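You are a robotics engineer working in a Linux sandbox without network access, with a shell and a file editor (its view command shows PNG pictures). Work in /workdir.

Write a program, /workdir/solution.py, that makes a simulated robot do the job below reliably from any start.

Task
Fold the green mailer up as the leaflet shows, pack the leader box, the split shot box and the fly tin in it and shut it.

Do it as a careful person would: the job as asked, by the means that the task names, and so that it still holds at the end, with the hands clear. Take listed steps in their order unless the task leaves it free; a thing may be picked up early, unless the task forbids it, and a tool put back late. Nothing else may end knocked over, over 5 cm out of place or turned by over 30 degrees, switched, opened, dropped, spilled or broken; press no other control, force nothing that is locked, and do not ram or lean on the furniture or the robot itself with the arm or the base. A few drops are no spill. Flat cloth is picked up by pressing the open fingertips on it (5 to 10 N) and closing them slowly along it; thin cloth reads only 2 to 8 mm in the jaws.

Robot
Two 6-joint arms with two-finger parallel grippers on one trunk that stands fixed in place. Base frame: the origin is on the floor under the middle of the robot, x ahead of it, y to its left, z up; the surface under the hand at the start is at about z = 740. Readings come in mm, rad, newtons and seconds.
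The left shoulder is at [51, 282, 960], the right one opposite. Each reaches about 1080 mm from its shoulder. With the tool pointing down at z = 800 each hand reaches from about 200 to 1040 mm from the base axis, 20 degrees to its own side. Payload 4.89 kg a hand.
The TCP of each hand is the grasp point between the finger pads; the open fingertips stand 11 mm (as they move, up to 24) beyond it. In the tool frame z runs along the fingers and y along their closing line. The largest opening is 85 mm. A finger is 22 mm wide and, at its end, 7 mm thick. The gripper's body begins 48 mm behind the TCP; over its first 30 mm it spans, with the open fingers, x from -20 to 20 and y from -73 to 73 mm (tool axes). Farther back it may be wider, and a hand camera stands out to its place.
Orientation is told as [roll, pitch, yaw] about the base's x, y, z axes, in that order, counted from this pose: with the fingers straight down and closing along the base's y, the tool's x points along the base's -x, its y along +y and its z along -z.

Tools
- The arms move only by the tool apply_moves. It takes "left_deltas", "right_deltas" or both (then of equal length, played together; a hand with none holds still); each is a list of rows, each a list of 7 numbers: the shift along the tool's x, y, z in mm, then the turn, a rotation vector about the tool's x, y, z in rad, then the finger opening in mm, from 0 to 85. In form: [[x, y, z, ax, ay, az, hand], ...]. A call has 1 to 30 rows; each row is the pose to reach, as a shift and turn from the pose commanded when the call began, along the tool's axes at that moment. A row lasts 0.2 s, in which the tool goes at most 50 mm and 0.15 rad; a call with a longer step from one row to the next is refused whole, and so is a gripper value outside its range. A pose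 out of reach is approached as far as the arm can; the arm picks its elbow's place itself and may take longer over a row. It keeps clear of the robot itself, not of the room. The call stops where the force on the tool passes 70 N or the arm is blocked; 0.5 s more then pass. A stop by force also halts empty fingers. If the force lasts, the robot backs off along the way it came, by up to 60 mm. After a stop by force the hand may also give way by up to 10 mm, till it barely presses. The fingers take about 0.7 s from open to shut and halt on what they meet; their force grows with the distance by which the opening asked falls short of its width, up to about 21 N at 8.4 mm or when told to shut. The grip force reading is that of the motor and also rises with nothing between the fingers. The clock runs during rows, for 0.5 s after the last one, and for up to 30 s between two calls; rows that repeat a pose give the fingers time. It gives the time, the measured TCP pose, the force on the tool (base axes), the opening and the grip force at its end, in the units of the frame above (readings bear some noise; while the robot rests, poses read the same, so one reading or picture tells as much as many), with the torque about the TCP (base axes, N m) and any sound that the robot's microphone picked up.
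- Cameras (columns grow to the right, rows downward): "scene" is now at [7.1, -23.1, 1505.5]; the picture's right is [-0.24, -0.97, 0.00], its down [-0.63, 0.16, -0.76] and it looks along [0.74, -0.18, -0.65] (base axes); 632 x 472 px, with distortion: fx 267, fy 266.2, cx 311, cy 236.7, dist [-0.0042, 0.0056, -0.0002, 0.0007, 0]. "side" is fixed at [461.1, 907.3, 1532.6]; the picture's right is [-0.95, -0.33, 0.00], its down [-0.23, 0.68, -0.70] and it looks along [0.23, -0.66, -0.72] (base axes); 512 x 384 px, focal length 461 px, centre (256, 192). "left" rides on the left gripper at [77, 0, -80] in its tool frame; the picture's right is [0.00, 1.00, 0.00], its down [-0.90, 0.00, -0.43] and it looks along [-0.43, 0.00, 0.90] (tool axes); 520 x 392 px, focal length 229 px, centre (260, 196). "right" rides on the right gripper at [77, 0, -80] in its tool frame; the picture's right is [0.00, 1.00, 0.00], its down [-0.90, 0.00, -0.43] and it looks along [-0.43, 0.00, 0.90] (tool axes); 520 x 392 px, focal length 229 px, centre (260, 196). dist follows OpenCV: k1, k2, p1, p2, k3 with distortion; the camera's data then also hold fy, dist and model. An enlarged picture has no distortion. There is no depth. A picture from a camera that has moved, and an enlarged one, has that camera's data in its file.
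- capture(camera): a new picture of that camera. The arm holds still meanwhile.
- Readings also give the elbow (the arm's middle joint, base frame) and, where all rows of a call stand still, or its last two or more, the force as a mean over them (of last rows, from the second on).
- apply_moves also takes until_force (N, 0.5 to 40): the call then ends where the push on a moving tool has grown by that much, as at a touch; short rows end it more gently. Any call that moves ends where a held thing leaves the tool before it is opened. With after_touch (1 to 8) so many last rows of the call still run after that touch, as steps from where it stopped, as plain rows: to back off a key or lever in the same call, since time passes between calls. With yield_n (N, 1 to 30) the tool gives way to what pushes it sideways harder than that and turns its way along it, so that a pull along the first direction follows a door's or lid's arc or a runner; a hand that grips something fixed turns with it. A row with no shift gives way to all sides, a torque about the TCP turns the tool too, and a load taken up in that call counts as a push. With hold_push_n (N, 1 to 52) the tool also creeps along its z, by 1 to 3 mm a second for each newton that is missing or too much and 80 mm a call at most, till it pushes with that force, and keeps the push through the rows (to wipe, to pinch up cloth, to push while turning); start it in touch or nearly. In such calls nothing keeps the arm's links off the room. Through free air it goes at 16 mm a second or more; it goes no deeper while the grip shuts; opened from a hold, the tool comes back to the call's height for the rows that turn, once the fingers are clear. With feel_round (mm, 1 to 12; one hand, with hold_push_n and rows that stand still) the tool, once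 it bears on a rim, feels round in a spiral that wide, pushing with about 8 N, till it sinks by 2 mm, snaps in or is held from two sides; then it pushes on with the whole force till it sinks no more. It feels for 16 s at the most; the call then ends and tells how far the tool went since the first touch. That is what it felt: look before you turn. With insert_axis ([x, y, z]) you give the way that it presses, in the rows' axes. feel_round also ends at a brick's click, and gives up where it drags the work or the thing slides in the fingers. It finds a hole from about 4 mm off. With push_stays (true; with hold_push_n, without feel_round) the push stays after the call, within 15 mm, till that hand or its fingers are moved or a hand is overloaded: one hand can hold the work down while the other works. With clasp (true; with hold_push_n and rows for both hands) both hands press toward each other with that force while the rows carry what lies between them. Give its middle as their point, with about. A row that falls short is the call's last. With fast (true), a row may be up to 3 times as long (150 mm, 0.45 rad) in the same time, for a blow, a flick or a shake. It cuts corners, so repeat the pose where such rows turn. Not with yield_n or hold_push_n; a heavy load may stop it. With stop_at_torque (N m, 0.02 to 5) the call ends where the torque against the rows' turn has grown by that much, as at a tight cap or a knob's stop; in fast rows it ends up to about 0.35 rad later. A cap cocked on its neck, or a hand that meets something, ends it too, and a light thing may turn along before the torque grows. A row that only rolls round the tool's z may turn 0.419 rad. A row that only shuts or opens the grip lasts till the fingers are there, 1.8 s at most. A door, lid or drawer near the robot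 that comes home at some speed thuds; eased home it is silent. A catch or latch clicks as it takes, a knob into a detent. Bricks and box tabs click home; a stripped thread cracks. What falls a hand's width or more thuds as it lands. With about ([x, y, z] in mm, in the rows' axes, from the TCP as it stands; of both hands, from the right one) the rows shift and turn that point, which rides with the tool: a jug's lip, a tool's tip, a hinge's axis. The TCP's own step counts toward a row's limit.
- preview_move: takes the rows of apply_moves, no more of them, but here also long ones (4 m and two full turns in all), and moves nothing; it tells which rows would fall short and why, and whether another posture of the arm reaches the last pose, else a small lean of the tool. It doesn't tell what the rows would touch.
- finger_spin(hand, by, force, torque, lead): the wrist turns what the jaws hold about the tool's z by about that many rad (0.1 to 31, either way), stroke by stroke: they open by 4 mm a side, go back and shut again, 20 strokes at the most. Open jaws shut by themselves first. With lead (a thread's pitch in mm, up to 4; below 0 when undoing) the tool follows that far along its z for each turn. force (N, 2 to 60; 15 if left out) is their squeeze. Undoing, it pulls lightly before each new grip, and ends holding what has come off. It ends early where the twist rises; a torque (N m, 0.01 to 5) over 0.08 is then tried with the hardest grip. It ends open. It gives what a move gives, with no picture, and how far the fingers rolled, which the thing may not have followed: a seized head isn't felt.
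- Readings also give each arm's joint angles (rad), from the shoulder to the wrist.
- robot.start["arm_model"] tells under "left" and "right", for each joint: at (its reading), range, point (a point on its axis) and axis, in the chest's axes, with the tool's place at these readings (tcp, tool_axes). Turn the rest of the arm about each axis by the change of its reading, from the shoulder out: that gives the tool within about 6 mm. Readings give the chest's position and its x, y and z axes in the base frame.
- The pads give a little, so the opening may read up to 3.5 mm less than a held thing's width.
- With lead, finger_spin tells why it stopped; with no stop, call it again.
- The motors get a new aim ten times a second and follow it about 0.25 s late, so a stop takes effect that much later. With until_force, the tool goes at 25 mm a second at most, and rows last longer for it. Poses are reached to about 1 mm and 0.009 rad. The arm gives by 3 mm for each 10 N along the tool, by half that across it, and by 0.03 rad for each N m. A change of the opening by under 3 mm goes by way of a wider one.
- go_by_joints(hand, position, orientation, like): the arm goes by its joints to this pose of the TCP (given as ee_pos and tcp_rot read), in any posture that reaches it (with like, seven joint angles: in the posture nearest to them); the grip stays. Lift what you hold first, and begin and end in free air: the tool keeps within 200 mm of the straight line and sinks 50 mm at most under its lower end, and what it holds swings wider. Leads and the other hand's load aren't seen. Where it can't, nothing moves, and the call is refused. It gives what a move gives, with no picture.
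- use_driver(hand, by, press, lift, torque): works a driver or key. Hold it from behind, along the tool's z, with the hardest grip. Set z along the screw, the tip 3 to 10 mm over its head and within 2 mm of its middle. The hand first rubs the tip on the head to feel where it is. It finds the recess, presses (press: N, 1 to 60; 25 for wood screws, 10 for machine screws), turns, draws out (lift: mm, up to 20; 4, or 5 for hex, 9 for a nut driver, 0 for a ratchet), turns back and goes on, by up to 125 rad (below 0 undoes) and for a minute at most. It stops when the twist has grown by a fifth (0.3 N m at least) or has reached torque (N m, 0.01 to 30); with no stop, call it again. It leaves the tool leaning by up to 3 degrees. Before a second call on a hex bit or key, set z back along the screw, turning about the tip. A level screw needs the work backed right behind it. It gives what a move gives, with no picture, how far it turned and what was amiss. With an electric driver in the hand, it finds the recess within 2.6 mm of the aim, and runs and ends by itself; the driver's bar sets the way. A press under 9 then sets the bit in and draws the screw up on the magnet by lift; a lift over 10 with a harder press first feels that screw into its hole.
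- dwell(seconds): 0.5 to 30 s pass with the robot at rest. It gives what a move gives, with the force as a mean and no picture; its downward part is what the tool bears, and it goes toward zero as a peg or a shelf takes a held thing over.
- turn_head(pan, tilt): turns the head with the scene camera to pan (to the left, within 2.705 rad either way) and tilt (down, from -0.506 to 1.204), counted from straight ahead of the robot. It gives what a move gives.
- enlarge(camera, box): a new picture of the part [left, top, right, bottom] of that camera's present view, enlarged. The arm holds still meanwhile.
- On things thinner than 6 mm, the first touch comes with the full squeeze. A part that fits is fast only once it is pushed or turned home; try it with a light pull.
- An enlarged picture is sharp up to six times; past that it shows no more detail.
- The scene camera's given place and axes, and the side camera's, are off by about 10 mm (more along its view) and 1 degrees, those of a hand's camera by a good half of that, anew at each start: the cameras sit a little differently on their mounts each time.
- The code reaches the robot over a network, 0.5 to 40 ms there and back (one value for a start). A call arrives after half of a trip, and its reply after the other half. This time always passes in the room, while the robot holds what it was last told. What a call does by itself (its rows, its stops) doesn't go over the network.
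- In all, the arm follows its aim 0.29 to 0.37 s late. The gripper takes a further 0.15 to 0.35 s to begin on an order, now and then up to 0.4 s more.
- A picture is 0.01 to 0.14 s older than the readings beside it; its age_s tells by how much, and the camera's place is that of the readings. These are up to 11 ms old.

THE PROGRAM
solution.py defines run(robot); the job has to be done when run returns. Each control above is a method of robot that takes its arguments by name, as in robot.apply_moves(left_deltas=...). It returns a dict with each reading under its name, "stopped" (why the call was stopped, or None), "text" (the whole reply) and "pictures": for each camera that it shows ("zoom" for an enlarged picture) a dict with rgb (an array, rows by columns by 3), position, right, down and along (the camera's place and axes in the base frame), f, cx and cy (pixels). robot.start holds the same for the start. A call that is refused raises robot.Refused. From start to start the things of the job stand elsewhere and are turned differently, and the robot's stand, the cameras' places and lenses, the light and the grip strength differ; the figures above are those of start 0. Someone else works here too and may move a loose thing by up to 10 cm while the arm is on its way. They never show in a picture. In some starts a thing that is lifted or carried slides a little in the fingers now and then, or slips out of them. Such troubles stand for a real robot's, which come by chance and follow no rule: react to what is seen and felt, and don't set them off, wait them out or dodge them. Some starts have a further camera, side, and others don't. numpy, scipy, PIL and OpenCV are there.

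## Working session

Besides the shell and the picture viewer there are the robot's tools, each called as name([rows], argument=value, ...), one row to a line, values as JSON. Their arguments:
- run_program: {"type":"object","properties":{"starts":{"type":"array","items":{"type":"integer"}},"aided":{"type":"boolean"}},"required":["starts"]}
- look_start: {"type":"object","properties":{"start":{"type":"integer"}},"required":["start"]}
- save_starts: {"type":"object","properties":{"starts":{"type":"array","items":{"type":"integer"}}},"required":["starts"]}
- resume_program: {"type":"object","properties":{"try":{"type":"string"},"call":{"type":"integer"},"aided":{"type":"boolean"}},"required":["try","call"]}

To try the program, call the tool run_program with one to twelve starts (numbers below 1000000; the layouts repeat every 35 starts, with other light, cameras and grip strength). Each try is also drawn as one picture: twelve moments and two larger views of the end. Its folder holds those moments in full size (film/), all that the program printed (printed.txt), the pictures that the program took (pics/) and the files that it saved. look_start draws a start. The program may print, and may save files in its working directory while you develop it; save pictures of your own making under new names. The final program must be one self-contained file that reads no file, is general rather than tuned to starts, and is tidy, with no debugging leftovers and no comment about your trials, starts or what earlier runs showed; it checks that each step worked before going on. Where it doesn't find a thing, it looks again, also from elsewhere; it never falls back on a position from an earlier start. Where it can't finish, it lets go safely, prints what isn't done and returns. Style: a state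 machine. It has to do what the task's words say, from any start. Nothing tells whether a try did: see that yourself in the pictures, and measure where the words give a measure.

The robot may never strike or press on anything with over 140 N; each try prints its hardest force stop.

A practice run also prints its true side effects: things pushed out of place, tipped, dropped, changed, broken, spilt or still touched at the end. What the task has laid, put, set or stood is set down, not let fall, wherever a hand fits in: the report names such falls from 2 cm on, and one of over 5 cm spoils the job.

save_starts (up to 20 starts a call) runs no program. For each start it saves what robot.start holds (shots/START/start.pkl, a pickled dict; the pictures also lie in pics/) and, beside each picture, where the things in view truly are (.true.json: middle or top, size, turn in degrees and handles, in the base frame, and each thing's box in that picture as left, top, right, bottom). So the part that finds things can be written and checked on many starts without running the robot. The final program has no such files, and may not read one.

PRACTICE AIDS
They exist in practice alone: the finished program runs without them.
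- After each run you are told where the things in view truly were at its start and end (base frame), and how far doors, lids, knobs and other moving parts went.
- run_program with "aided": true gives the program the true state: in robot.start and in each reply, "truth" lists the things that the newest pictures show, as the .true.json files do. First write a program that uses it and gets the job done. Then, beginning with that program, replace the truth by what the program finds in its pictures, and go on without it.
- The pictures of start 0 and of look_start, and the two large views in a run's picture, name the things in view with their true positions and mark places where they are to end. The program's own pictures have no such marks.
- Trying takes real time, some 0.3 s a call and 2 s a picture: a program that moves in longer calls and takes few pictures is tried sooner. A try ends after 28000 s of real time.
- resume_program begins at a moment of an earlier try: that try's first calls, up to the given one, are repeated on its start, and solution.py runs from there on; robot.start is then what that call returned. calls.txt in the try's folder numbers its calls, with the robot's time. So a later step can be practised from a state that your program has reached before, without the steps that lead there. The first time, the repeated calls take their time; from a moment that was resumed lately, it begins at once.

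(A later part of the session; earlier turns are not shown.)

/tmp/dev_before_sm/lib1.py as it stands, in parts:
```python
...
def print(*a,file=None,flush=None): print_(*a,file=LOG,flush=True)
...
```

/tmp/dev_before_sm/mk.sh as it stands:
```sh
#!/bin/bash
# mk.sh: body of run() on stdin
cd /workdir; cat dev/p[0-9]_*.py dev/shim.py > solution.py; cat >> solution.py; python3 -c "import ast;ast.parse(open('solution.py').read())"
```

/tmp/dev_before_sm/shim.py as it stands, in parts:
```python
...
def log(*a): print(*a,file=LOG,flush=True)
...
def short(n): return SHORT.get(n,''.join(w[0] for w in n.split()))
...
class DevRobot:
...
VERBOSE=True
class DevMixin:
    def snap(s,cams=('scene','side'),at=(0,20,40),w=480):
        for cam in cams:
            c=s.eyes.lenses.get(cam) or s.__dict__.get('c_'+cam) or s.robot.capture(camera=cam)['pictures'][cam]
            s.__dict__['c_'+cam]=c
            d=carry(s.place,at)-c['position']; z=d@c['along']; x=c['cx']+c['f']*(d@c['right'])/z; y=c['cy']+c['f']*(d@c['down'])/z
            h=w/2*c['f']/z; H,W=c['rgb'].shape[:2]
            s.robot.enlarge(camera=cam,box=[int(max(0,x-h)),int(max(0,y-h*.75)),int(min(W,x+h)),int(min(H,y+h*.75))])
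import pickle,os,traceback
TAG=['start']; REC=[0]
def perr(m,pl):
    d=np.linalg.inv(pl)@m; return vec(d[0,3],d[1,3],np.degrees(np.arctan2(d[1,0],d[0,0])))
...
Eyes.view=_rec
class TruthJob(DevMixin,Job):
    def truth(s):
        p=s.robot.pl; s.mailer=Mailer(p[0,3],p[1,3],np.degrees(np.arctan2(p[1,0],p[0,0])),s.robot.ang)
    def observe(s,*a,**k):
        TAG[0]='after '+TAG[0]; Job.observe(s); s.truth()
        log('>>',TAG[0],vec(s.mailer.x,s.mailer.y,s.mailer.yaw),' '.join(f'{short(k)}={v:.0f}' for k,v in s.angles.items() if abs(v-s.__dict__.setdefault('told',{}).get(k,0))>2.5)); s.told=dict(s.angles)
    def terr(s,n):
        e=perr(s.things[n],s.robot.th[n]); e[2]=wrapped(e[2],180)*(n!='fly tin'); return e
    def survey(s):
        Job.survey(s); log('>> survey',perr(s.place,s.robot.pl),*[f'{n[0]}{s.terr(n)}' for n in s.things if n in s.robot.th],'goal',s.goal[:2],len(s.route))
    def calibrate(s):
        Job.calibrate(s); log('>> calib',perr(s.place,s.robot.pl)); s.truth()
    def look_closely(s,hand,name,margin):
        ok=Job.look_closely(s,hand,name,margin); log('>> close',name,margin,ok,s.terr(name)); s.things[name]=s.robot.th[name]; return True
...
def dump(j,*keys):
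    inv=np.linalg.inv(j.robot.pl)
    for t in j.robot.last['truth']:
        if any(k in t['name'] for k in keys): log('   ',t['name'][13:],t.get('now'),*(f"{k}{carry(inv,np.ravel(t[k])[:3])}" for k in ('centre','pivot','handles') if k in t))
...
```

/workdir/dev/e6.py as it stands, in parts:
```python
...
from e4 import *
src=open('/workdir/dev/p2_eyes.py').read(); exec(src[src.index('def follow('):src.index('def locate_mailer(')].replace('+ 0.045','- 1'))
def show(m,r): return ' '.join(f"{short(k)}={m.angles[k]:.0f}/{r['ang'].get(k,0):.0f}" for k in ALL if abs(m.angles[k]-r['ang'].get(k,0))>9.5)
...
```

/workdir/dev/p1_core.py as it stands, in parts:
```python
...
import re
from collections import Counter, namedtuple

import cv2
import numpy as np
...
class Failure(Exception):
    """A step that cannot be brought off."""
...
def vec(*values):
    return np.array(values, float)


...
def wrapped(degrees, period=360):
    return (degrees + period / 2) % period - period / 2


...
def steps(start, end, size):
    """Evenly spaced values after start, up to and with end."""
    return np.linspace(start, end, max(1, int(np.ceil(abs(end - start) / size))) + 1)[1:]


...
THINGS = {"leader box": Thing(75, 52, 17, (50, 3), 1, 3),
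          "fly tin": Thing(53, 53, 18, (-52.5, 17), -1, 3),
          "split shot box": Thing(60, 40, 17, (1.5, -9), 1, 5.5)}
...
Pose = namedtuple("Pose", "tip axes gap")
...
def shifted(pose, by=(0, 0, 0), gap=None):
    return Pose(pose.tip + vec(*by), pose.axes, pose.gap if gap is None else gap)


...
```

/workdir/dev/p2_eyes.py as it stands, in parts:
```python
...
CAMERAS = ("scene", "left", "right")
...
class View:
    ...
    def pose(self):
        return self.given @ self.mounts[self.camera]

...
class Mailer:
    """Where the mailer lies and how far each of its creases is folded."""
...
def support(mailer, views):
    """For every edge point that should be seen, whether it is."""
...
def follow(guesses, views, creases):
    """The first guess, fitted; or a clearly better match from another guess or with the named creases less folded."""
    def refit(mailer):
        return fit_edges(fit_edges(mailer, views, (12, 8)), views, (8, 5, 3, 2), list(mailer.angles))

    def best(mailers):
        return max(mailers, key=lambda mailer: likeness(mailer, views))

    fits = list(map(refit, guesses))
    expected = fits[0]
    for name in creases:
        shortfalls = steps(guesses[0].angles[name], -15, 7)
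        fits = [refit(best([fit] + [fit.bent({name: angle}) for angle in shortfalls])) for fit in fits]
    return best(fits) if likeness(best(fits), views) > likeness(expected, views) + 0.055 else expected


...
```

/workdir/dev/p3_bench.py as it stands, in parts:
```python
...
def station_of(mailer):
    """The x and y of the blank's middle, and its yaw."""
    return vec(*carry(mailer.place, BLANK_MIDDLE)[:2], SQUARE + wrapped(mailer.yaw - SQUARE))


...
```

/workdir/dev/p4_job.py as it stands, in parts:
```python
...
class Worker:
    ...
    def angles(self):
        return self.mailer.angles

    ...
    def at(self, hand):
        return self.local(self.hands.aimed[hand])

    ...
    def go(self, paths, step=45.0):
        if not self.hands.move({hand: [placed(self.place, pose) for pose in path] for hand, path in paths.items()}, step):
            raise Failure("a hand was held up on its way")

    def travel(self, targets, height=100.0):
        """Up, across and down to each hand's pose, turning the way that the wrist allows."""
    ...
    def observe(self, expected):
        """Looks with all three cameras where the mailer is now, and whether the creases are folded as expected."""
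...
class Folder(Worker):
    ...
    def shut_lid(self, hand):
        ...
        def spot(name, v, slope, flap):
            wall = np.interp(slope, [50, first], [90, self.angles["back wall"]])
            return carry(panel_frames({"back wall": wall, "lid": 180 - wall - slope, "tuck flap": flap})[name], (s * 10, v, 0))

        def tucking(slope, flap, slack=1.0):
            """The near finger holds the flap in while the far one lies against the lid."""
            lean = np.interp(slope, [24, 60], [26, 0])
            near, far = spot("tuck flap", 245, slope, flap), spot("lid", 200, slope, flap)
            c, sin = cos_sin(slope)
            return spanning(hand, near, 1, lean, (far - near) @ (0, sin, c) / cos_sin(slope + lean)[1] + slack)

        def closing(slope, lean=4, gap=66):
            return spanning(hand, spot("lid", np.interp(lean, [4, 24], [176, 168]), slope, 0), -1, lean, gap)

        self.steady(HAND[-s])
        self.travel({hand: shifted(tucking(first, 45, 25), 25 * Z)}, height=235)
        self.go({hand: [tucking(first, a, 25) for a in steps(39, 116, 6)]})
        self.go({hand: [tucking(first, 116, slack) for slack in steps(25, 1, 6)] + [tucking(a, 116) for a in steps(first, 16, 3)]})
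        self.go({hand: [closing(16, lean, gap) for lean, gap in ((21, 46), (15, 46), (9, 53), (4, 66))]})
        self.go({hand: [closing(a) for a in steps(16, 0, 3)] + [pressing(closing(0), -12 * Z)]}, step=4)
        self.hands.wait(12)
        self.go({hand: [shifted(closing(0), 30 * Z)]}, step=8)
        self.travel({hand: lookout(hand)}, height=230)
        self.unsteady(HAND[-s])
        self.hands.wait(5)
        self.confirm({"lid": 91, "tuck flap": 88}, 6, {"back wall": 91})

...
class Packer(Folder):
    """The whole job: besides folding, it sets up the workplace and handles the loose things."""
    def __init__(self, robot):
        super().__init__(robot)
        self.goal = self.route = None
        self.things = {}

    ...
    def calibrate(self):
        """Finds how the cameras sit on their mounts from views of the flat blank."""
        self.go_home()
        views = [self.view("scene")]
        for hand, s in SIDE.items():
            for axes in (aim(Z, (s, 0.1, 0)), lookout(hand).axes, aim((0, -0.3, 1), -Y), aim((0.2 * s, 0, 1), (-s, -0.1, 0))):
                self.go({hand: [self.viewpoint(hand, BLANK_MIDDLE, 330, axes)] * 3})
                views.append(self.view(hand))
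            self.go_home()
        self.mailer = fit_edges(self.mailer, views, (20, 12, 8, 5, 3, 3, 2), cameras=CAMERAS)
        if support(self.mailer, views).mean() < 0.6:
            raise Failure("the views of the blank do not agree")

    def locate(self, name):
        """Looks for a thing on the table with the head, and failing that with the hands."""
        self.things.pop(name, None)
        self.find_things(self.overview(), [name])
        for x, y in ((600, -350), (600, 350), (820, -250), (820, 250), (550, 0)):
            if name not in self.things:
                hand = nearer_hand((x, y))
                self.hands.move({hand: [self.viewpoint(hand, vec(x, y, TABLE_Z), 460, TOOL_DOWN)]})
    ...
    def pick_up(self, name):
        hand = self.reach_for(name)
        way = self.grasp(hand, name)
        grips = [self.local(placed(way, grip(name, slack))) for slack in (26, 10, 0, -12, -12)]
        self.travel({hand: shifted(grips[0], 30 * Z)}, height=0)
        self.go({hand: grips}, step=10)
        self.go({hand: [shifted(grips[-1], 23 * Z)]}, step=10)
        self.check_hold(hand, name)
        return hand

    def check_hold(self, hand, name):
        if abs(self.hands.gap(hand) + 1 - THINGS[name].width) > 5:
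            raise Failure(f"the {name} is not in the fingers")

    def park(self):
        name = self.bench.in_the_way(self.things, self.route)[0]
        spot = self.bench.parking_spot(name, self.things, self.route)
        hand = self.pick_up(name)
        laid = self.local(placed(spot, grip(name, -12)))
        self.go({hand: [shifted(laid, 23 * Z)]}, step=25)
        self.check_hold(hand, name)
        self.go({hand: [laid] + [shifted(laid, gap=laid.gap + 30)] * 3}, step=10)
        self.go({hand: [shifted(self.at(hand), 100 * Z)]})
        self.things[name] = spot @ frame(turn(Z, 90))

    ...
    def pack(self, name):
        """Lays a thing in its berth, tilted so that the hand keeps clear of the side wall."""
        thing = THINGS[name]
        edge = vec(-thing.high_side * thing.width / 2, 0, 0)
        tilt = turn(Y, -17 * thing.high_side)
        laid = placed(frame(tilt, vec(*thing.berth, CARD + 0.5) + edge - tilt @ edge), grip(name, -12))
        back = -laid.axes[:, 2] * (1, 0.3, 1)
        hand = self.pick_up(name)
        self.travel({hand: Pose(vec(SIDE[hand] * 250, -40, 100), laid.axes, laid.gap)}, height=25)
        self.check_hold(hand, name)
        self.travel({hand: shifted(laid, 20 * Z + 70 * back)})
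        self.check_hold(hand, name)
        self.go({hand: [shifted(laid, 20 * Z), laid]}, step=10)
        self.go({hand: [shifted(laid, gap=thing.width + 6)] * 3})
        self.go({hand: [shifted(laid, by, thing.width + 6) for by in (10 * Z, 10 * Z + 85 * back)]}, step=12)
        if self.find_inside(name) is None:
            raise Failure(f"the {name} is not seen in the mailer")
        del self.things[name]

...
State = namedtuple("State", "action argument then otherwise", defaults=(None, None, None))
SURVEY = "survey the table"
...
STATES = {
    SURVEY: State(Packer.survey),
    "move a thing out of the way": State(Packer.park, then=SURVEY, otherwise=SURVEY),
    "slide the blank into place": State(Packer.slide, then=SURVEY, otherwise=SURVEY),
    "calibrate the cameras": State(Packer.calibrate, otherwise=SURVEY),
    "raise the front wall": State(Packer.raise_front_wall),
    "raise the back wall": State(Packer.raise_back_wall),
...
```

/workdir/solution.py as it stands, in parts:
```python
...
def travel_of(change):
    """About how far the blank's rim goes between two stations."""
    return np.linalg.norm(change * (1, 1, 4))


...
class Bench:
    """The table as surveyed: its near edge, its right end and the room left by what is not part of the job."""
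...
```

```bash
cd /workdir; python3 - <<'EOF'
s=open('dev/p2_eyes.py').read()
s=s.replace("steps(guesses[0].angles[name], -15, 7)","steps(max(guess.angles[name] for guess in guesses), -15, 7)")
open('dev/p2_eyes.py','w').write(s)
s=open('dev/p4_job.py').read()
s=s.replace('np.interp(slope, [50, first], [90,','np.interp(slope, [50, 85], [90,')
s=s.replace('''        self.travel({hand: shifted(tucking(first, 45, 25), 25 * Z)}, height=235)
        self.go({hand: [tucking(first, a, 25) for a in steps(39, 116, 6)]})
        self.go({hand: [tucking(first, 116, slack) for slack in steps(25, 1, 6)] + [tucking(a, 116) for a in steps(first, 16, 3)]})
        self.go({hand: [closing(16, lean, gap) for lean, gap in ((21, 46), (15, 46), (9, 53), (4, 66))]})
''','''        if first > 16:
            self.travel({hand: shifted(tucking(first, 45, 25), 25 * Z)}, height=235)
            self.go({hand: [tucking(first, a, 25) for a in steps(39, 116, 6)]})
            self.go({hand: [tucking(first, 116, slack) for slack in steps(25, 1, 6)] + [tucking(a, 116) for a in steps(first, 16, 3)]})
            self.go({hand: [closing(16, lean, gap) for lean, gap in ((21, 46), (15, 46), (9, 53))]})
        self.travel({hand: closing(16)}, height=self.at(hand).tip[2])
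''')
s=s.replace('''            raise Failure("the views of the blank do not agree")
''','''            raise Failure("the views of the blank do not agree")

    def check_blank(self):
        self.observe({"front wall": 60})
        if self.angles["front wall"] < 20 and travel_of(station_of(self.mailer) - self.goal) > 50:
            self.folded = {}
            return SURVEY
        return None
''')
s=s.replace('''    "raise the front wall": State(Packer.raise_front_wall),''','''    "check where the blank lies": State(Packer.check_blank),
    "raise the front wall": State(Packer.raise_front_wall, otherwise="check where the blank lies"),''')
s=s.replace("self.goal = self.route = None\n","self.goal = self.route = self.taken_from = None\n")
s=s.replace('''        self.check_hold(hand, name)
        return hand
''','''        self.taken_from = {hand: grips[-1]}
        self.check_hold(hand, name)
        return hand
''')
s=s.replace('''> 5:
            raise Failure(f"the {name} is not in the fingers")
''','''> 5:
            self.taken_from = None
            raise Failure(f"the {name} is not in the fingers")

    def set_down(self, hand, pose, opening):
        self.go({hand: [shifted(pose, 20 * Z), pose]}, step=10)
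        self.taken_from = None
        self.go({hand: [shifted(pose, gap=pose.gap + opening)] * 3})

    def let_go(self):
        """A thing that is being carried is first taken back to where it stood."""
        if self.taken_from:
            with suppress(Failure):
                self.travel(self.taken_from)
            self.taken_from = None
        super().let_go()
''')
s=s.replace('''        self.go({hand: [laid] + [shifted(laid, gap=laid.gap + 30)] * 3}, step=10)
''','''        self.set_down(hand, laid, 30)
''').replace('''        self.go({hand: [shifted(laid, 20 * Z), laid]}, step=10)
        self.go({hand: [shifted(laid, gap=thing.width + 6)] * 3})
        self.go({hand: [shifted(laid, by, thing.width + 6) for by in (10 * Z, 10 * Z + 85 * back)]}, step=12)
''','''        self.set_down(hand, laid, 18)
        self.go({hand: [shifted(self.at(hand), by) for by in (10 * Z, 10 * Z + 85 * back)]}, step=12)
''')
open('dev/p4_job.py','w').write(s)
s=open('dev/p1_core.py').read()
s=s.replace("from collections import Counter, namedtuple\n","from collections import Counter, namedtuple\nfrom contextlib import suppress\n")
open('dev/p1_core.py','w').write(s)

s=open('dev/shim.py').read()
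s=s[:s.index('class DevMixin')]+s[s.index('import pickle,os'):s.index('class TruthJob')]+'''
def told(j): 
    R=j.eyes.robot; old=j.__dict__.setdefault('told',{}); aided=bool(R.ang)
    o=[f'{short(k)}={v:.0f}'+(f'/{R.ang.get(k,0):.0f}' if aided and abs(v-R.ang.get(k,0))>4 else '') for k,v in j.angles.items() if abs(v-old.get(k,0))>3.5]
    j.told=dict(j.angles); return [vec(j.mailer.x,j.mailer.y,j.mailer.yaw).round(),perr(j.place,R.pl) if aided else '',*o]
def terr(j,n):
    R=j.eyes.robot
    if n not in R.th or n not in j.things: return j.things[n][:2,3] if n in j.things else None
    e=perr(j.things[n],R.th[n]); e[2]=wrapped(e[2],180)*(n!='fly tin'); return e
def after(name,say):
    f=getattr(Packer,name)
    def g(s,*a,**k):
        r=f(s,*a,**k); log(*say(s,r,*a)); return r
    setattr(Packer,name,g)
after('observe',lambda s,r,e:['>>  saw',f'{support(s.mailer,r).mean():.2f}',*told(s)])
after('look_closely',lambda s,r,h,n,m:['>>  close',n[:3],m,f'{r:.0f}',terr(s,n)])
after('find_inside',lambda s,r,n:['>>  inside',n[:3],r if r is None else perr(r,np.eye(4))])
def save(j,name):
    m=j.mailer; pickle.dump(dict(state=name,mailer=m and (m.x,m.y,m.yaw,m.angles),bench=j.bench and j.bench.__dict__,job={k:getattr(j,k) for k in('goal','route','things','folded')},
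      eyes={k:v for k,v in j.eyes.__dict__.items() if k not in('robot','hands')},aimed={h:tuple(p) for h,p in j.hands.aimed.items()}),open(f'job{j.eyes.robot.n}.pkl','wb'))
def load(j,path):
    d=pickle.load(open(path,'rb')); j.mailer=d['mailer'] and Mailer(*d['mailer']); j.__dict__.update(d['job']); j.eyes.__dict__.update(d['eyes']); j.hands.aimed={h:Pose(*p) for h,p in d['aimed'].items()}
    if d['bench']: j.bench=Bench.__new__(Bench); j.bench.__dict__.update(d['bench'])
    return d['state']
def wrap(name,f):
    def g(j,*a):
        TAG[0]=name; save(j,name); log('==',name,'call',j.eyes.robot.n)
        if name==STOP: raise Done
        try: r=f(j,*a)
        except Failure as e: log('>> FAIL',name,':',e); raise
        if name==SURVEY: log('>>  survey',*told(j),*[f'{n[0]}{terr(j,n)}' for n in THINGS],'goal',j.goal[:2],len(j.route))
        return r
    return g
class Done(Exception): pass
STOP=RESUME=None
_run=run; _init=Packer.__init__
def _init2(s,robot):
    _init(s,robot); robot.job=s
    if RESUME:
        first=load(s,RESUME); robot.n=int(re.findall(r'job(\\d+)',RESUME)[0])+3; old=STATES[SURVEY]
        def jump(j): STATES[SURVEY]=old; return PRE(j) or first
        STATES[SURVEY]=State(jump)
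Packer.__init__=_init2
def PRE(j): pass
def run(robot):
    d=DevRobot(robot)
    if RESUME: d.start=dict(d.start,pictures={c:d.capture(camera=c)['pictures'][c] for c in CAMERAS[::-1]})
    for n,st in STATES.items(): STATES[n]=st._replace(action=wrap(n,st.action))
    try: _run(d); log('>> END',d.last.get('time'))
    except Done: pass
    except Exception: log('>> CRASH',traceback.format_exc())
'''
open('dev/shim.py','w').write(s)
EOF
echo | dev/mk.sh; python3 -m pyflakes solution.py 2>&1 | head; python3 -c "
import solution as s; print(len(s.STATES))"; rm -f log.txt
cat > dev/sum.sh <<'EOF'
#!/bin/bash
# sum.sh RUN: failures and ends of each try
for d in /workdir/runs/$1_*; do echo "## $(basename $d) $(grep -c '^==' $d/log.txt) states; last: $(grep '^==' $d/log.txt | tail -1)"; grep -A${A:-0} -E ">> (FAIL|CRASH|END)" $d/log.txt | cut -c1-200; done
EOF
chmod +x dev/sum.sh
```

```text
python3.13: No module named pyflakes
25
```

```bash
cd /workdir; wc -l solution.py dev/p*.py dev/shim.py; tail -12 solution.py; ls runs | tail -3
```

```text
  1673 solution.py
   282 dev/p1_core.py
   376 dev/p2_eyes.py
   147 dev/p3_bench.py
   753 dev/p4_job.py
   114 dev/shim.py
  3345 total
        def jump(j): STATES[SURVEY]=old; return PRE(j) or first
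        STATES[SURVEY]=State(jump)
Packer.__init__=_init2
def PRE(j): pass
def run(robot):
    d=DevRobot(robot)
    if RESUME: d.start=dict(d.start,pictures={c:d.capture(camera=c)['pictures'][c] for c in CAMERAS[::-1]})
    for n,st in STATES.items(): STATES[n]=st._replace(action=wrap(n,st.action))
    try: _run(d); log('>> END',d.last.get('time'))
    except Done: pass
    except Exception: log('>> CRASH',traceback.format_exc())

039_start61
039_start65
040_start61
```

run_program(starts=[37,48,53,65,70,81], aided=true)

```text
start 37: the program ran to its end; ended at 134 s after 108 calls; force stops 0; side effects: none; picture: runs/041_start37/film.png
truly, at the start (base frame, mm): green mailer middle [805.0, -32.0, 741.0], turned 80.0 degrees; leader box middle [713.0, -408.0, 748.0], turned -128.0 degrees; green mailer inside top [801.0, -32.0, 743.0], turned 80.0 degrees; split shot box middle [834.0, -323.0, 748.0], turned 2.0 degrees; fly tin middle [583.0, 183.0, 749.0], turned 17.0 degrees; green mailer left lid wing middle [624.0, -113.0, 741.0], turned to 0.0 degrees (shut 90.0, open 0.0); green mailer left inner wall middle [770.0, -228.0, 741.0], turned to -0.0 degrees (shut 90.0, open 0.0); green mailer left back ear middle [704.0, -134.0, 741.0], turned to 0.0 degrees (shut 90.0, open 0.0); green mailer left wall top middle [776.0, -195.0, 741.0], turned to -0.0 degrees (shut 90.0, open 0.0); green mailer right lid wing middle [662.0, 104.0, 741.0], turned to 0.0 degrees (shut 90.0, open 0.0); green mailer left outer wall middle [782.0, -161.0, 741.0], turned to -0.0 degrees (shut 90.0, open 0.0); green mailer tuck flap middle [566.0, 9.0, 741.0], turned to -0.0 degrees (shut 90.0, open 0.0); green mailer lid middle [642.0, -4.0, 741.0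], turned to -0.0 degrees (shut 90.0, open 0.0); green mailer right back ear middle [744.0, 97.0, 741.0], turned to 0.0 degrees (shut 90.0, open 0.0); green mailer back wall middle [723.0, -18.0, 741.0], turned to -0.0 degrees (shut 90.0, open 0.0); green mailer left front ear middle [865.0, -162.0, 741.0], turned to -0.0 degrees (shut 90.0, open 0.0)
truly, at the end (base frame, mm): green mailer middle [805.0, -32.0, 741.0], turned 80.0 degrees; leader box middle [713.0, -408.0, 748.0], turned -128.0 degrees; green mailer inside top [801.0, -32.0, 743.0], turned 80.0 degrees; split shot box middle [834.0, -323.0, 748.0], turned 2.0 degrees; fly tin middle [644.0, 175.0, 749.0], turned 17.0 degrees
truly, parts that move: green mailer left lid wing turns from 90 (shut) to 0 (open) degrees: 0 at the start, 0 to 0 on the way, 0 at the end; green mailer left inner wall turns from 90 (shut) to 0 (open) degrees: -0 at the start, -0 to -0 on the way, -0 at the end; green mailer left back ear turns from 90 (shut) to 0 (open) degrees: 0 at the start, 0 to 0 on the way, 0 at the end; green mailer left wall top turns from 90 (shut) to 0 (open) degrees: -0 at the start, -0 to -0 on the way, -0 at the end; green mailer right lid wing turns from 90 (shut) to 0 (open) degrees: 0 at the start, 0 to 0 on the way, 0 at the end; green mailer left outer wall turns from 90 (shut) to 0 (open) degrees: -0 at the start, -0 to -0 on the way, -0 at the end; green mailer tuck flap turns from 90 (shut) to 0 (open) degrees: -0 at the start, -0 to -0 on the way, -0 at the end; green mailer lid turns from 90 (shut) to 0 (open) degrees: -0 at the start, -0 to -0 on the way, -0 at the end
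Could not move a thing out of the way: the fly tin is not where it was seen.
Could not move a thing out of the way: the fly tin is not where it was seen.
Could not move a thing out of the way: the fly tin is not where it was seen.
Could not move a thing out of the way: the fly tin is not where it was seen.
Not done: move a thing out of the way, slide the blank into place, calibrate the cameras, check where the blank lies, raise the front wall, raise the back wall, fold the right ears in, fold the left ears in, straighten the walls, raise the right side, crease the top of the right side, lock the right side, raise the left side, crease the top of the left side, lock the left side, pack the leader box, pack the fly tin, pack the split shot box, fold the right lid wing, fold the left lid wing, fold the tuck flap, stand the lid up, shut the lid

start 48: the program ran to its end; ended at 832 s after 364 calls; force stops 0; side effects: none; picture: runs/041_start48/film.png
truly, at the start (base frame, mm): green mailer middle [684.0, -109.0, 741.0], turned -145.0 degrees; leader box middle [544.0, -482.0, 748.0], turned -9.0 degrees; green mailer inside top [687.0, -113.0, 743.0], turned -145.0 degrees; split shot box middle [786.0, -548.0, 748.0], turned 166.0 degrees; fly tin middle [535.0, 153.0, 749.0], turned -132.0 degrees; green mailer front wall middle [637.0, -42.0, 741.0], turned to 0.0 degrees (shut 90.0, open 0.0); green mailer left front ear middle [733.0, 25.0, 741.0], turned to -0.0 degrees (shut 90.0, open 0.0); green mailer right inner wall middle [522.0, -224.0, 741.0], turned to -0.0 degrees (shut 90.0, open 0.0); green mailer right lid wing middle [689.0, -307.0, 741.0], turned to 0.0 degrees (shut 90.0, open 0.0); green mailer right back ear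 middle [635.0, -244.0, 741.0], turned to 0.0 degrees (shut 90.0, open 0.0); green mailer right wall top middle [550.0, -205.0, 741.0], turned to -0.0 degrees (shut 90.0, open 0.0); green mailer right front ear middle [541.0, -111.0, 741.0], turned to -0.0 degrees (shut 90.0, open 0.0); green mailer left outer wall middle [791.0, -35.0, 741.0], turned to -0.0 degrees (shut 90.0, open 0.0); green mailer right outer wall middle [578.0, -184.0, 741.0], turned to -0.0 degrees (shut 90.0, open 0.0); green mailer left wall top middle [819.0, -14.0, 741.0], turned to -0.0 degrees (shut 90.0, open 0.0); green mailer left inner wall middle [847.0, 5.0, 741.0], turned to -0.0 degrees (shut 90.0, open 0.0)
truly, at the end (base frame, mm): green mailer middle [602.0, -62.0, 741.0], turned -86.0 degrees; leader box middle [610.0, -110.0, 751.0], turned 5.0 degrees; green mailer inside top [606.0, -62.0, 743.0], turned -86.0 degrees; split shot box middle [593.0, -61.0, 751.0], turned -175.0 degrees; fly tin middle [615.0, -9.0, 752.0], turned -140.0 degrees; green mailer right wall top middle [608.0, -157.0, 804.0], turned to 93.7 degrees (shut 90.0, open 0.0); green mailer right front ear middle [577.0, -159.0, 773.0], turned to 89.7 degrees (shut 90.0, open 0.0); green mailer right outer wall middle [608.0, -161.0, 773.0], turned to 89.6 degrees (shut 90.0, open 0.0); green mailer right lid wing middle [609.0, -145.0, 780.0], turned to 99.9 degrees (shut 90.0, open 0.0); green mailer right inner wall middle [608.0, -153.0, 773.0], turned to 85.6 degrees (shut 90.0, open 0.0)
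truly, parts that move: green mailer front wall turns from 90 (shut) to 0 (open) degrees: 0 at the start, 0 to 145.7 on the way, 84.8 at the end; green mailer left front ear turns from 90 (shut) to 0 (open) degrees: -0 at the start, -25.8 to 153.1 on the way, 89.4 at the end; green mailer right inner wall turns from 90 (shut) to 0 (open) degrees: -0 at the start, -0.2 to 109.5 on the way, 85.6 at the end; green mailer right lid wing turns from 90 (shut) to 0 (open) degrees: 0 at the start, 0 to 169 on the way, 99.9 at the end; green mailer right back ear turns from 90 (shut) to 0 (open) degrees: 0 at the start, -24.1 to 149.6 on the way, 89.5 at the end; green mailer right wall top turns from 90 (shut) to 0 (open) degrees: -0 at the start, -3.4 to 95.8 on the way, 93.7 at the end; green mailer right front ear turns from 90 (shut) to 0 (open) degrees: -0 at the start, -25.8 to 153 on the way, 89.7 at the end; green mailer left outer wall turns from 90 (shut) to 0 (open) degrees: -0 at the start, -0 to 90.6 on the way, 89.6 at the end
The mailer is folded, packed and shut.

start 53: the program ran to its end; ended at 814 s after 360 calls; force stops 0; side effects: none; picture: runs/041_start53/film.png
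truly, at the start (base frame, mm): green mailer middle [732.0, 24.0, 741.0], turned -163.0 degrees; leader box middle [728.0, -404.0, 748.0], turned 125.0 degrees; green mailer inside top [733.0, 20.0, 743.0], turned -163.0 degrees; split shot box middle [891.0, -374.0, 748.0], turned -62.0 degrees; fly tin middle [598.0, 160.0, 749.0], turned -34.0 degrees; green mailer right front ear middle [596.0, 68.0, 741.0], turned to -0.0 degrees (shut 90.0, open 0.0); green mailer front wall middle [708.0, 103.0, 741.0], turned to 0.0 degrees (shut 90.0, open 0.0); green mailer right outer wall middle [608.0, -14.0, 741.0], turned to -0.0 degrees (shut 90.0, open 0.0); green mailer right wall top middle [574.0, -24.0, 741.0], turned to -0.0 degrees (shut 90.0, open 0.0); green mailer right inner wall middle [542.0, -34.0, 741.0], turned to -0.0 degrees (shut 90.0, open 0.0); green mailer right lid wing middle [675.0, -165.0, 741.0], turned to 0.0 degrees (shut 90.0, open 0.0); green mailer right back ear middle [643.0, -88.0, 741.0], turned to 0.0 degrees (shut 90.0, open 0.0); green mailer left front ear middle [821.0, 137.0, 741.0], turned to -0.0 degrees (shut 90.0, open 0.0); green mailer tuck flap middle [803.0, -207.0, 741.0], turned to -0.0 degrees (shut 90.0, open 0.0); green mailer back wall middle [756.0, -55.0, 741.0], turned to -0.0 degrees (shut 90.0, open 0.0); green mailer lid middle [780.0, -133.0, 741.0], turned to -0.0 degrees (shut 90.0, open 0.0)
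truly, at the end (base frame, mm): green mailer middle [699.0, 4.0, 741.0], turned -89.0 degrees; leader box middle [704.0, -44.0, 751.0], turned -177.0 degrees; green mailer inside top [703.0, 4.0, 743.0], turned -89.0 degrees; split shot box middle [691.0, 3.0, 751.0], turned 1.0 degrees; fly tin middle [716.0, 55.0, 752.0], turned -52.0 degrees
truly, parts that move: green mailer right front ear turns from 90 (shut) to 0 (open) degrees: -0 at the start, -22.5 to 154.7 on the way, 89.4 at the end; green mailer front wall turns from 90 (shut) to 0 (open) degrees: 0 at the start, 0 to 144.6 on the way, 84.3 at the end; green mailer right outer wall turns from 90 (shut) to 0 (open) degrees: -0 at the start, -0.1 to 90.9 on the way, 89.6 at the end; green mailer right wall top turns from 90 (shut) to 0 (open) degrees: -0 at the start, -2.7 to 94.9 on the way, 91.6 at the end; green mailer right inner wall turns from 90 (shut) to 0 (open) degrees: -0 at the start, -0.2 to 108.3 on the way, 87.7 at the end; green mailer right lid wing turns from 90 (shut) to 0 (open) degrees: 0 at the start, 0 to 170.1 on the way, 100.6 at the end; green mailer right back ear turns from 90 (shut) to 0 (open) degrees: 0 at the start, -23.8 to 148.3 on the way, 89.5 at the end; green mailer left front ear turns from 90 (shut) to 0 (open) degrees: -0 at the start, -22.5 to 156.1 on the way, 89.4 at the end
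The mailer is folded, packed and shut.

start 65: the program ran to its end; ended at 843 s after 356 calls; force stops 0; side effects: none; picture: runs/041_start65/film.png
truly, at the start (base frame, mm): green mailer middle [732.0, -120.0, 741.0], turned 33.0 degrees; leader box middle [613.0, -334.0, 748.0], turned 64.0 degrees; green mailer inside top [730.0, -116.0, 743.0], turned 33.0 degrees; split shot box middle [799.0, -376.0, 748.0], turned 60.0 degrees; fly tin middle [702.0, 314.0, 749.0], turned 6.0 degrees; green mailer tuck flap middle [602.0, 84.0, 741.0], turned to -0.0 degrees (shut 90.0, open 0.0); green mailer right lid wing middle [737.0, 78.0, 741.0], turned to 0.0 degrees (shut 90.0, open 0.0); green mailer lid middle [644.0, 19.0, 741.0], turned to -0.0 degrees (shut 90.0, open 0.0); green mailer left inner wall middle [565.0, -227.0, 741.0], turned to -0.0 degrees (shut 90.0, open 0.0); green mailer left wall top middle [594.0, -209.0, 741.0], turned to -0.0 degrees (shut 90.0, open 0.0); green mailer left front ear middle [677.0, -252.0, 741.0], turned to -0.0 degrees (shut 90.0, open 0.0); green mailer left outer wall middle [623.0, -190.0, 741.0], turned to -0.0 degrees (shut 90.0, open 0.0); green mailer right back ear middle [787.0, 12.0, 741.0], turned to 0.0 degrees (shut 90.0, open 0.0); green mailer back wall middle [688.0, -50.0, 741.0], turned to -0.0 degrees (shut 90.0, open 0.0); green mailer left lid wing middle [551.0, -41.0, 741.0], turned to 0.0 degrees (shut 90.0, open 0.0); green mailer left back ear middle [589.0, -114.0, 741.0], turned to 0.0 degrees (shut 90.0, open 0.0)
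truly, at the end (base frame, mm): green mailer middle [654.0, 7.0, 741.0], turned -88.0 degrees; leader box middle [659.0, -31.0, 751.0], turned -177.0 degrees; green mailer inside top [658.0, 8.0, 743.0], turned -88.0 degrees; split shot box middle [644.0, 14.0, 751.0], turned 3.0 degrees; fly tin middle [671.0, 62.0, 752.0], turned -5.0 degrees
truly, parts that move: green mailer tuck flap turns from 90 (shut) to 0 (open) degrees: -0 at the start, -0.4 to 114.8 on the way, 94.4 at the end; green mailer right lid wing turns from 90 (shut) to 0 (open) degrees: 0 at the start, 0 to 171.9 on the way, 102.5 at the end; green mailer lid turns from 90 (shut) to 0 (open) degrees: -0 at the start, -3.5 to 84.1 on the way, 83.3 at the end; green mailer left inner wall turns from 90 (shut) to 0 (open) degrees: -0 at the start, -0.2 to 108.2 on the way, 87.9 at the end; green mailer left wall top turns from 90 (shut) to 0 (open) degrees: -0 at the start, -0.7 to 93.8 on the way, 91.5 at the end; green mailer left front ear turns from 90 (shut) to 0 (open) degrees: -0 at the start, -21.7 to 154.9 on the way, 89.4 at the end; green mailer left outer wall turns from 90 (shut) to 0 (open) degrees: -0 at the start, -0 to 91.3 on the way, 89.6 at the end; green mailer right back ear turns from 90 (shut) to 0 (open) degrees: 0 at the start, -23.4 to 150.8 on the way, 89.5 at the end
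The mailer is folded, packed and shut.

start 70: the program ran to its end; ended at 847 s after 374 calls; force stops 0; side effects: none; picture: runs/041_start70/film.png
truly, at the start (base frame, mm): green mailer middle [633.0, 69.0, 741.0], turned -98.0 degrees; leader box middle [667.0, -347.0, 748.0], turned 115.0 degrees; green mailer inside top [637.0, 69.0, 743.0], turned -98.0 degrees; split shot box middle [759.0, -198.0, 748.0], turned 96.0 degrees; fly tin middle [543.0, 287.0, 749.0], turned -57.0 degrees; green mailer left front ear middle [569.0, 197.0, 741.0], turned to -0.0 degrees (shut 90.0, open 0.0); green mailer left outer wall middle [651.0, 198.0, 741.0], turned to -0.0 degrees (shut 90.0, open 0.0); green mailer left wall top middle [656.0, 232.0, 741.0], turned to -0.0 degrees (shut 90.0, open 0.0); green mailer left inner wall middle [661.0, 266.0, 741.0], turned to -0.0 degrees (shut 90.0, open 0.0); green mailer front wall middle [551.0, 81.0, 741.0], turned to 0.0 degrees (shut 90.0, open 0.0); green mailer left back ear middle [730.0, 174.0, 741.0], turned to 0.0 degrees (shut 90.0, open 0.0); green mailer back wall middle [715.0, 57.0, 741.0], turned to -0.0 degrees (shut 90.0, open 0.0); green mailer right front ear middle [536.0, -36.0, 741.0], turned to -0.0 degrees (shut 90.0, open 0.0); green mailer left lid wing middle [811.0, 155.0, 741.0], turned to 0.0 degrees (shut 90.0, open 0.0); green mailer right inner wall middle [605.0, -128.0, 741.0], turned to -0.0 degrees (shut 90.0, open 0.0); green mailer right outer wall middle [615.0, -59.0, 741.0], turned to -0.0 degrees (shut 90.0, open 0.0)
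truly, at the end (base frame, mm): green mailer middle [641.0, 24.0, 741.0], turned -86.0 degrees; leader box middle [649.0, -26.0, 751.0], turned -175.0 degrees; green mailer inside top [645.0, 24.0, 743.0], turned -86.0 degrees; split shot box middle [633.0, 23.0, 751.0], turned -176.0 degrees; fly tin middle [657.0, 75.0, 752.0], turned -95.0 degrees; green mailer left wall top middle [634.0, 119.0, 805.0], turned to 89.0 degrees (shut 90.0, open 0.0)
truly, parts that move: green mailer left front ear turns from 90 (shut) to 0 (open) degrees: -0 at the start, -23.5 to 152.8 on the way, 89.4 at the end; green mailer left outer wall turns from 90 (shut) to 0 (open) degrees: -0 at the start, -0.1 to 91.4 on the way, 89.6 at the end; green mailer left wall top turns from 90 (shut) to 0 (open) degrees: -0 at the start, -1.7 to 92.2 on the way, 89 at the end; green mailer left inner wall turns from 90 (shut) to 0 (open) degrees: -0 at the start, -0.2 to 110 on the way, 90.3 at the end; green mailer front wall turns from 90 (shut) to 0 (open) degrees: 0 at the start, 0 to 144.9 on the way, 84.4 at the end; green mailer left back ear turns from 90 (shut) to 0 (open) degrees: 0 at the start, -8.9 to 152.3 on the way, 89.5 at the end; green mailer back wall turns from 90 (shut) to 0 (open) degrees: -0 at the start, -0 to 145.6 on the way, 91.2 at the end; green mailer right front ear turns from 90 (shut) to 0 (open) degrees: -0 at the start, -23.5 to 151.6 on the way, 89.7 at the end
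The mailer is folded, packed and shut.

start 81: the program ran to its end; ended at 814 s after 362 calls; force stops 0; side effects: none; picture: runs/041_start81/film.png
truly, at the start (base frame, mm): green mailer middle [649.0, -63.0, 741.0], turned -120.0 degrees; leader box middle [724.0, -434.0, 748.0], turned 94.0 degrees; green mailer inside top [652.0, -65.0, 743.0], turned -120.0 degrees; split shot box middle [629.0, -364.0, 748.0], turned 140.0 degrees; fly tin middle [753.0, 302.0, 749.0], turned -10.0 degrees; green mailer left front ear middle [636.0, 79.0, 741.0], turned to -0.0 degrees (shut 90.0, open 0.0); green mailer left wall top middle [731.0, 80.0, 741.0], turned to -0.0 degrees (shut 90.0, open 0.0); green mailer left outer wall middle [713.0, 50.0, 741.0], turned to -0.0 degrees (shut 90.0, open 0.0); green mailer left inner wall middle [748.0, 109.0, 741.0], turned to -0.0 degrees (shut 90.0, open 0.0); green mailer front wall middle [577.0, -22.0, 741.0], turned to 0.0 degrees (shut 90.0, open 0.0); green mailer left back ear middle [778.0, -2.0, 741.0], turned to 0.0 degrees (shut 90.0, open 0.0); green mailer right lid wing middle [737.0, -240.0, 741.0], turned to 0.0 degrees (shut 90.0, open 0.0); green mailer right back ear middle [661.0, -206.0, 741.0], turned to 0.0 degrees (shut 90.0, open 0.0); green mailer right inner wall middle [550.0, -236.0, 741.0], turned to -0.0 degrees (shut 90.0, open 0.0); green mailer right front ear middle [520.0, -125.0, 741.0], turned to -0.0 degrees (shut 90.0, open 0.0); green mailer right wall top middle [567.0, -206.0, 741.0], turned to -0.0 degrees (shut 90.0, open 0.0)
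truly, at the end (base frame, mm): green mailer middle [616.0, 2.0, 741.0], turned -88.0 degrees; leader box middle [621.0, -47.0, 751.0], turned -178.0 degrees; green mailer inside top [620.0, 3.0, 743.0], turned -88.0 degrees; split shot box middle [607.0, 1.0, 751.0], turned -177.0 degrees; fly tin middle [632.0, 54.0, 752.0], turned -41.0 degrees
truly, parts that move: green mailer left front ear turns from 90 (shut) to 0 (open) degrees: -0 at the start, -20.2 to 153.5 on the way, 89.4 at the end; green mailer left wall top turns from 90 (shut) to 0 (open) degrees: -0 at the start, -3.3 to 93.3 on the way, 91.5 at the end; green mailer left outer wall turns from 90 (shut) to 0 (open) degrees: -0 at the start, -0.1 to 91.4 on the way, 89.6 at the end; green mailer left inner wall turns from 90 (shut) to 0 (open) degrees: -0 at the start, -0.2 to 105 on the way, 87.9 at the end; green mailer front wall turns from 90 (shut) to 0 (open) degrees: 0 at the start, 0 to 143.7 on the way, 86.3 at the end; green mailer left back ear turns from 90 (shut) to 0 (open) degrees: 0 at the start, -9.6 to 151.4 on the way, 89.5 at the end; green mailer right lid wing turns from 90 (shut) to 0 (open) degrees: 0 at the start, 0 to 168.7 on the way, 99.4 at the end; green mailer right back ear turns from 90 (shut) to 0 (open) degrees: 0 at the start, -23.1 to 149.2 on the way, 89.5 at the end
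The mailer is folded, packed and shut.
```

```bash
cd /workdir; dev/sum.sh 041
```

```text
## 041_start37 9 states; last: == survey the table call 102
>> FAIL move a thing out of the way : the fly tin is not where it was seen
--
>> FAIL move a thing out of the way : the fly tin is not where it was seen
--
>> FAIL move a thing out of the way : the fly tin is not where it was seen
--
>> FAIL move a thing out of the way : the fly tin is not where it was seen
--
>> END 134.0
## 041_start48 26 states; last: == take the hands away call 363
>> END 831.8
## 041_start53 26 states; last: == take the hands away call 359
>> END 813.9
## 041_start65 26 states; last: == take the hands away call 355
>> END 843.3
## 041_start70 28 states; last: == take the hands away call 373
>> END 847.3
## 041_start81 26 states; last: == take the hands away call 361
>> END 814.3
```

```bash
cd /workdir; sed -n 1,34p runs/041_start37/log.txt | cut -c1-200; echo; grep -E "^>>|== pack" runs/041_start65/log.txt | cut -c1-130 | tail -42; for s in 65 48 53 70 81; do echo "#$s"; awk '/== shut the lid/{p=1} p' runs/041_start$s/log.txt | sed -E "s,stopped in row ([0-9]+) .(.)[a-z]* hand.:,\1\2," | cut -c1-190 | sed -n '5,11p'; done
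```

```text
== survey the table call 0
 1 turn_head | M=(805,-32,80,0) fly=(583,183,749,17,0) lea=(713,-408,748,-128,0) spl=(834,-323,748,2,0)
 3 t3 L(310,385,408.8)g85 R(-360,268,412.3)g86 | 
 5 t6 R(-14,132,270.9)g86 | 
>>  survey [810. -37.  80.] [-3.2 -6.2 -0. ] l[-1.6 -7.6  4. ] f[ 5.2 -6.8 -0. ] s[ 7.9 -3.3  0. ] goal [674.   0.] 42
== move a thing out of the way call 6
 7 t14 L(167,250,101.0)g79 | 
>>  close fly 160 4 [ 4.5 -2.4 -0. ]
 9 t16 L(174,252,34.9)g79 | fly=(644,175,749,17,0)
>>  close fly 70 53 [-5.  -2.7 -0. ]
 11 t18 L(172,200,100.0)g79 | 
>>  close fly 160 7 [ 2.  -3.7 -0. ]
 13 t19 L(174,192,34.8)g79 | 
>>  close fly 70 inf [ 2.  -3.7 -0. ]
 15 t21 L(175,193,101.5)g79 | 
>>  close fly 160 1 [ 2.9 -4.  -0. ]
 17 t22 L(177,191,37.8)g79 | 
>>  close fly 70 inf [ 2.9 -4.  -0. ]
 19 t24 L(176,192,100.7)g79 | 
>>  close fly 160 1 [ 2.  -3.7 -0. ]
 21 t26 L(174,195,35.7)g79 | 
>>  close fly 70 inf [ 2.  -3.7 -0. ]
 23 t27 L(174,194,101.2)g79 | 
>>  close fly 160 1 [ 2.9 -4.  -0. ]
 25 t29 L(178,192,35.4)g79 | 
>>  close fly 70 inf [ 2.9 -4.  -0. ]
>> FAIL move a thing out of the way : the fly tin is not where it was seen
 27 t33 L(185,213,240.9)g85 R(-12,130,271.4)g86 | 
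== survey the table call 27
 30 t36 L(307,384,411.5)g85 R(-360,265,406.6)g86 | 
>>  survey [810. -37.  80.] [-3.5 -5.9  0.3] l[-1.6 -7.6  2. ] f[ 4.3 -6.5 -0. ] s[ 7.9 -3.3  0. ] goal [674.   0.] 42
== move a thing out of the way call 31
 32 t45 L(173,189,96.5)g79 | 
>>  close fly 160 4 [ 2.  -3.7 -0. ]

>>  survey [ 731. -124.   33.] [-3.8 -2.6 -0.1] l[-3.2 -2.7  0. ] f[-0.4 -4.  -0. ] s[-4.  -1.1  2. ] goal [671.   0.] 34
>>  survey [ 730. -100.  -15.] [-0.8 -4.2 -0.1] l[-2.3 -2.2  0. ] f[-2.6 -5.8 -0. ] s[-4.  -1.1  2. ] goal [671.   0.] 21
>>  survey [633.  -4. -89.] [ 4.2 -1.5 -0.3] l[-2.3 -2.2  0. ] f[-2.6 -5.8 -0. ] s[-4.  -1.1  2. ] goal [671.   0.] 3
>>  saw 0.93 [634.   0. -89.] [ 0.2 -0.1  0.1]
>>  saw 0.95 [637.   0. -89.] [-0.   0.2  0.1] F=86 lfe=-6 rfe=-7
>>  saw 0.99 [637.   3. -89.] [-0.4  0.2  0.5] B=84 lbe=-11/0 rbe=6
>>  saw 0.95 [639.   3. -89.] [0.1 0.2 0.2] F=81 B=79 rfe=93 rbe=92
>>  saw 0.91 [640.   3. -89.] [-0.4  0.1 -0.2] lfe=92 lbe=91
>>  saw 0.96 [641.   3. -89.] [-0.3 -0.4 -0.3] F=86 B=85/78
>>  saw 0.93 [642.   3. -89.] [-0.1 -0.3  0.1] row=48 riw=23
>>  saw 0.94 [643.   3. -89.] [-0.  -0.3  0.3] row=52 rwt=55 riw=27
>>  saw 0.95 [645.   1. -88.] [-0.2  0.1  0.6] row=89 rwt=93 riw=87
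>>  saw 0.93 [648.   3. -89.] [-0.1  0.6  0.4] low=48 liw=22
>>  saw 0.92 [649.   3. -89.] [-0.4  0.3  0.3] low=52 lwt=49 lbe=88
>>  saw 0.93 [651.   3. -89.] [-0.2  0.8  0.3] low=89 lwt=92 liw=87
== pack the leader box call 242
>>  close lea 160 4 [-0.4  0.9  0. ]
>>  close lea 70 0 [-0.4  0.9  0. ]
>>  saw 0.93 [651.   4. -89.] [-0.5  1.   0.2]
>>  inside lea [50.   1.3 91.2]
== pack the fly tin call 258
>>  close fly 160 5 [-0.1 -1.  -0. ]
>>  close fly 70 0 [-0.1 -1.  -0. ]
>>  saw 0.93 [651.   3. -89.] [-0.5  0.7  0.3]
>>  inside fly [-51.7  17.8  89.1]
== pack the split shot box call 274
>>  close spl 160 4 [0. 0. 0.]
>>  close spl 70 0 [0. 0. 0.]
>>  saw 0.93 [651.   4. -89.] [-0.1  0.1  0.3]
>>  inside spl [ -1.1 -10.   89.1]
>>  saw 0.92 [653.   3. -90.] [-0.5  0.4 -0.1] B=89 rlw=100
>>  saw 0.92 [653.   4. -90.] [-0.6 -0.2 -0.1] llw=96
>>  saw 0.90 [655.   5. -90.] [-0.5  0.1  0.3] T=68
>>  saw 0.93 [653.   7. -88.] [ 0.2 -0.6 -0.1] lid=89/83 T=88/94 rlw=97/102
>> END 843.3
#65
 339 t792 L(-10,59,212.8)g47 R(101,-16,64.2)g51 fR(-0,-8,26) | 
 340 t797 L(-10,53,151.6)g56 fL(-0,-1,4) fR(4,-4,26) | T=115
 341 t805 L(-10,-22,73.5)g46 fL(1,-4,11) | M=(657,5,-90,0) T=112 lid=70
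 342 t807 L(-9,-28,77.1)g54 fL(1,3,2) | F=84 M=(654,7,-88,0) T=100
 343 t808 L(-9,-37,79.2)g67 fL(1,3,2) | lid=72
 344 t811 L(-9,-36,68.4)g70 fL(-2,8,22) | T=96 lid=80
 345 t824 fL(-2,5,18) | T=94 fly=(-54,18,12,-5,0) lea=(39,4,11,-177,0) lid=84 rlw=114 spl=(-6,-10,11,3,0)
#48
 347 t783 L(-10,62,155.3)g56 fL(-1,-2,5) | T=111
 348 t791 L(-10,-22,77.1)g42 fL(0,-1,4) | T=115 lid=67 lwt=91
 349 t792 L(-10,-21,73.5)g46 fL(0,-2,6) | T=113 lid=70
 350 t795 L(-11,-32,79.3)g54 fL(-0,-0,2) | T=100
 351 t797 L(-11,-40,81.3)g66 | 
 352 t799 L(-11,-43,60.5)g66 fL(-1,-1,3) | T=88 lid=91
 353 t812 | M=(602,-62,-86,0)
#53
 343 t765 L(-9,60,155.5)g56 fL(-1,-0,4) fR(4,-3,22) | T=109
 344 t772 L(-9,-23,77.0)g43 fL(0,1,3) | T=113 lid=67
 345 t774 L(-9,-24,74.3)g48 fL(-0,-5,5) | T=109 lid=69
 346 t776 L(-9,-34,78.7)g53 | T=100 lid=72
 347 t778 L(-9,-42,81.2)g66 | 
 348 t780 L(-9,-43,60.0)g66 fL(0,-1,5) | T=88 lid=91
 349 t793 | 
#70
 357 t801 L(-10,62,154.3)g56 fL(-0,-0,4) | T=113
 358 t809 L(-9,-22,78.3)g58 | T=103 lid=66 lwt=89
 359 t810 L(-9,-19,73.3)g46 fL(-1,-2,5) | T=116 lid=69
 360 t812 L(-10,-31,79.2)g54 fL(-0,2,2) | T=100
 361 t813 L(-9,-39,81.7)g68 | 
 362 t815 L(-8,-42,60.5)g68 fL(1,-0,5) | T=88 lid=91
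 363 t828 | 
#81
 345 t766 L(-11,60,155.7)g56 fL(1,0,3) | T=109
 346 t774 L(-11,-23,77.2)g45 fL(-1,-2,3) | lid=67
 347 t776 L(-11,-22,74.3)g48 fL(-1,-3,7) | F=87
 348 t777 L(-11,-34,79.2)g54 | T=101 lea=(49,2,11,-178,0) lid=71
 349 t780 L(-10,-42,80.6)g66 | lid=73
 350 t782 L(-10,-44,60.6)g67 fL(-1,-0,4) | T=88 lid=91
 351 t795 | 
```

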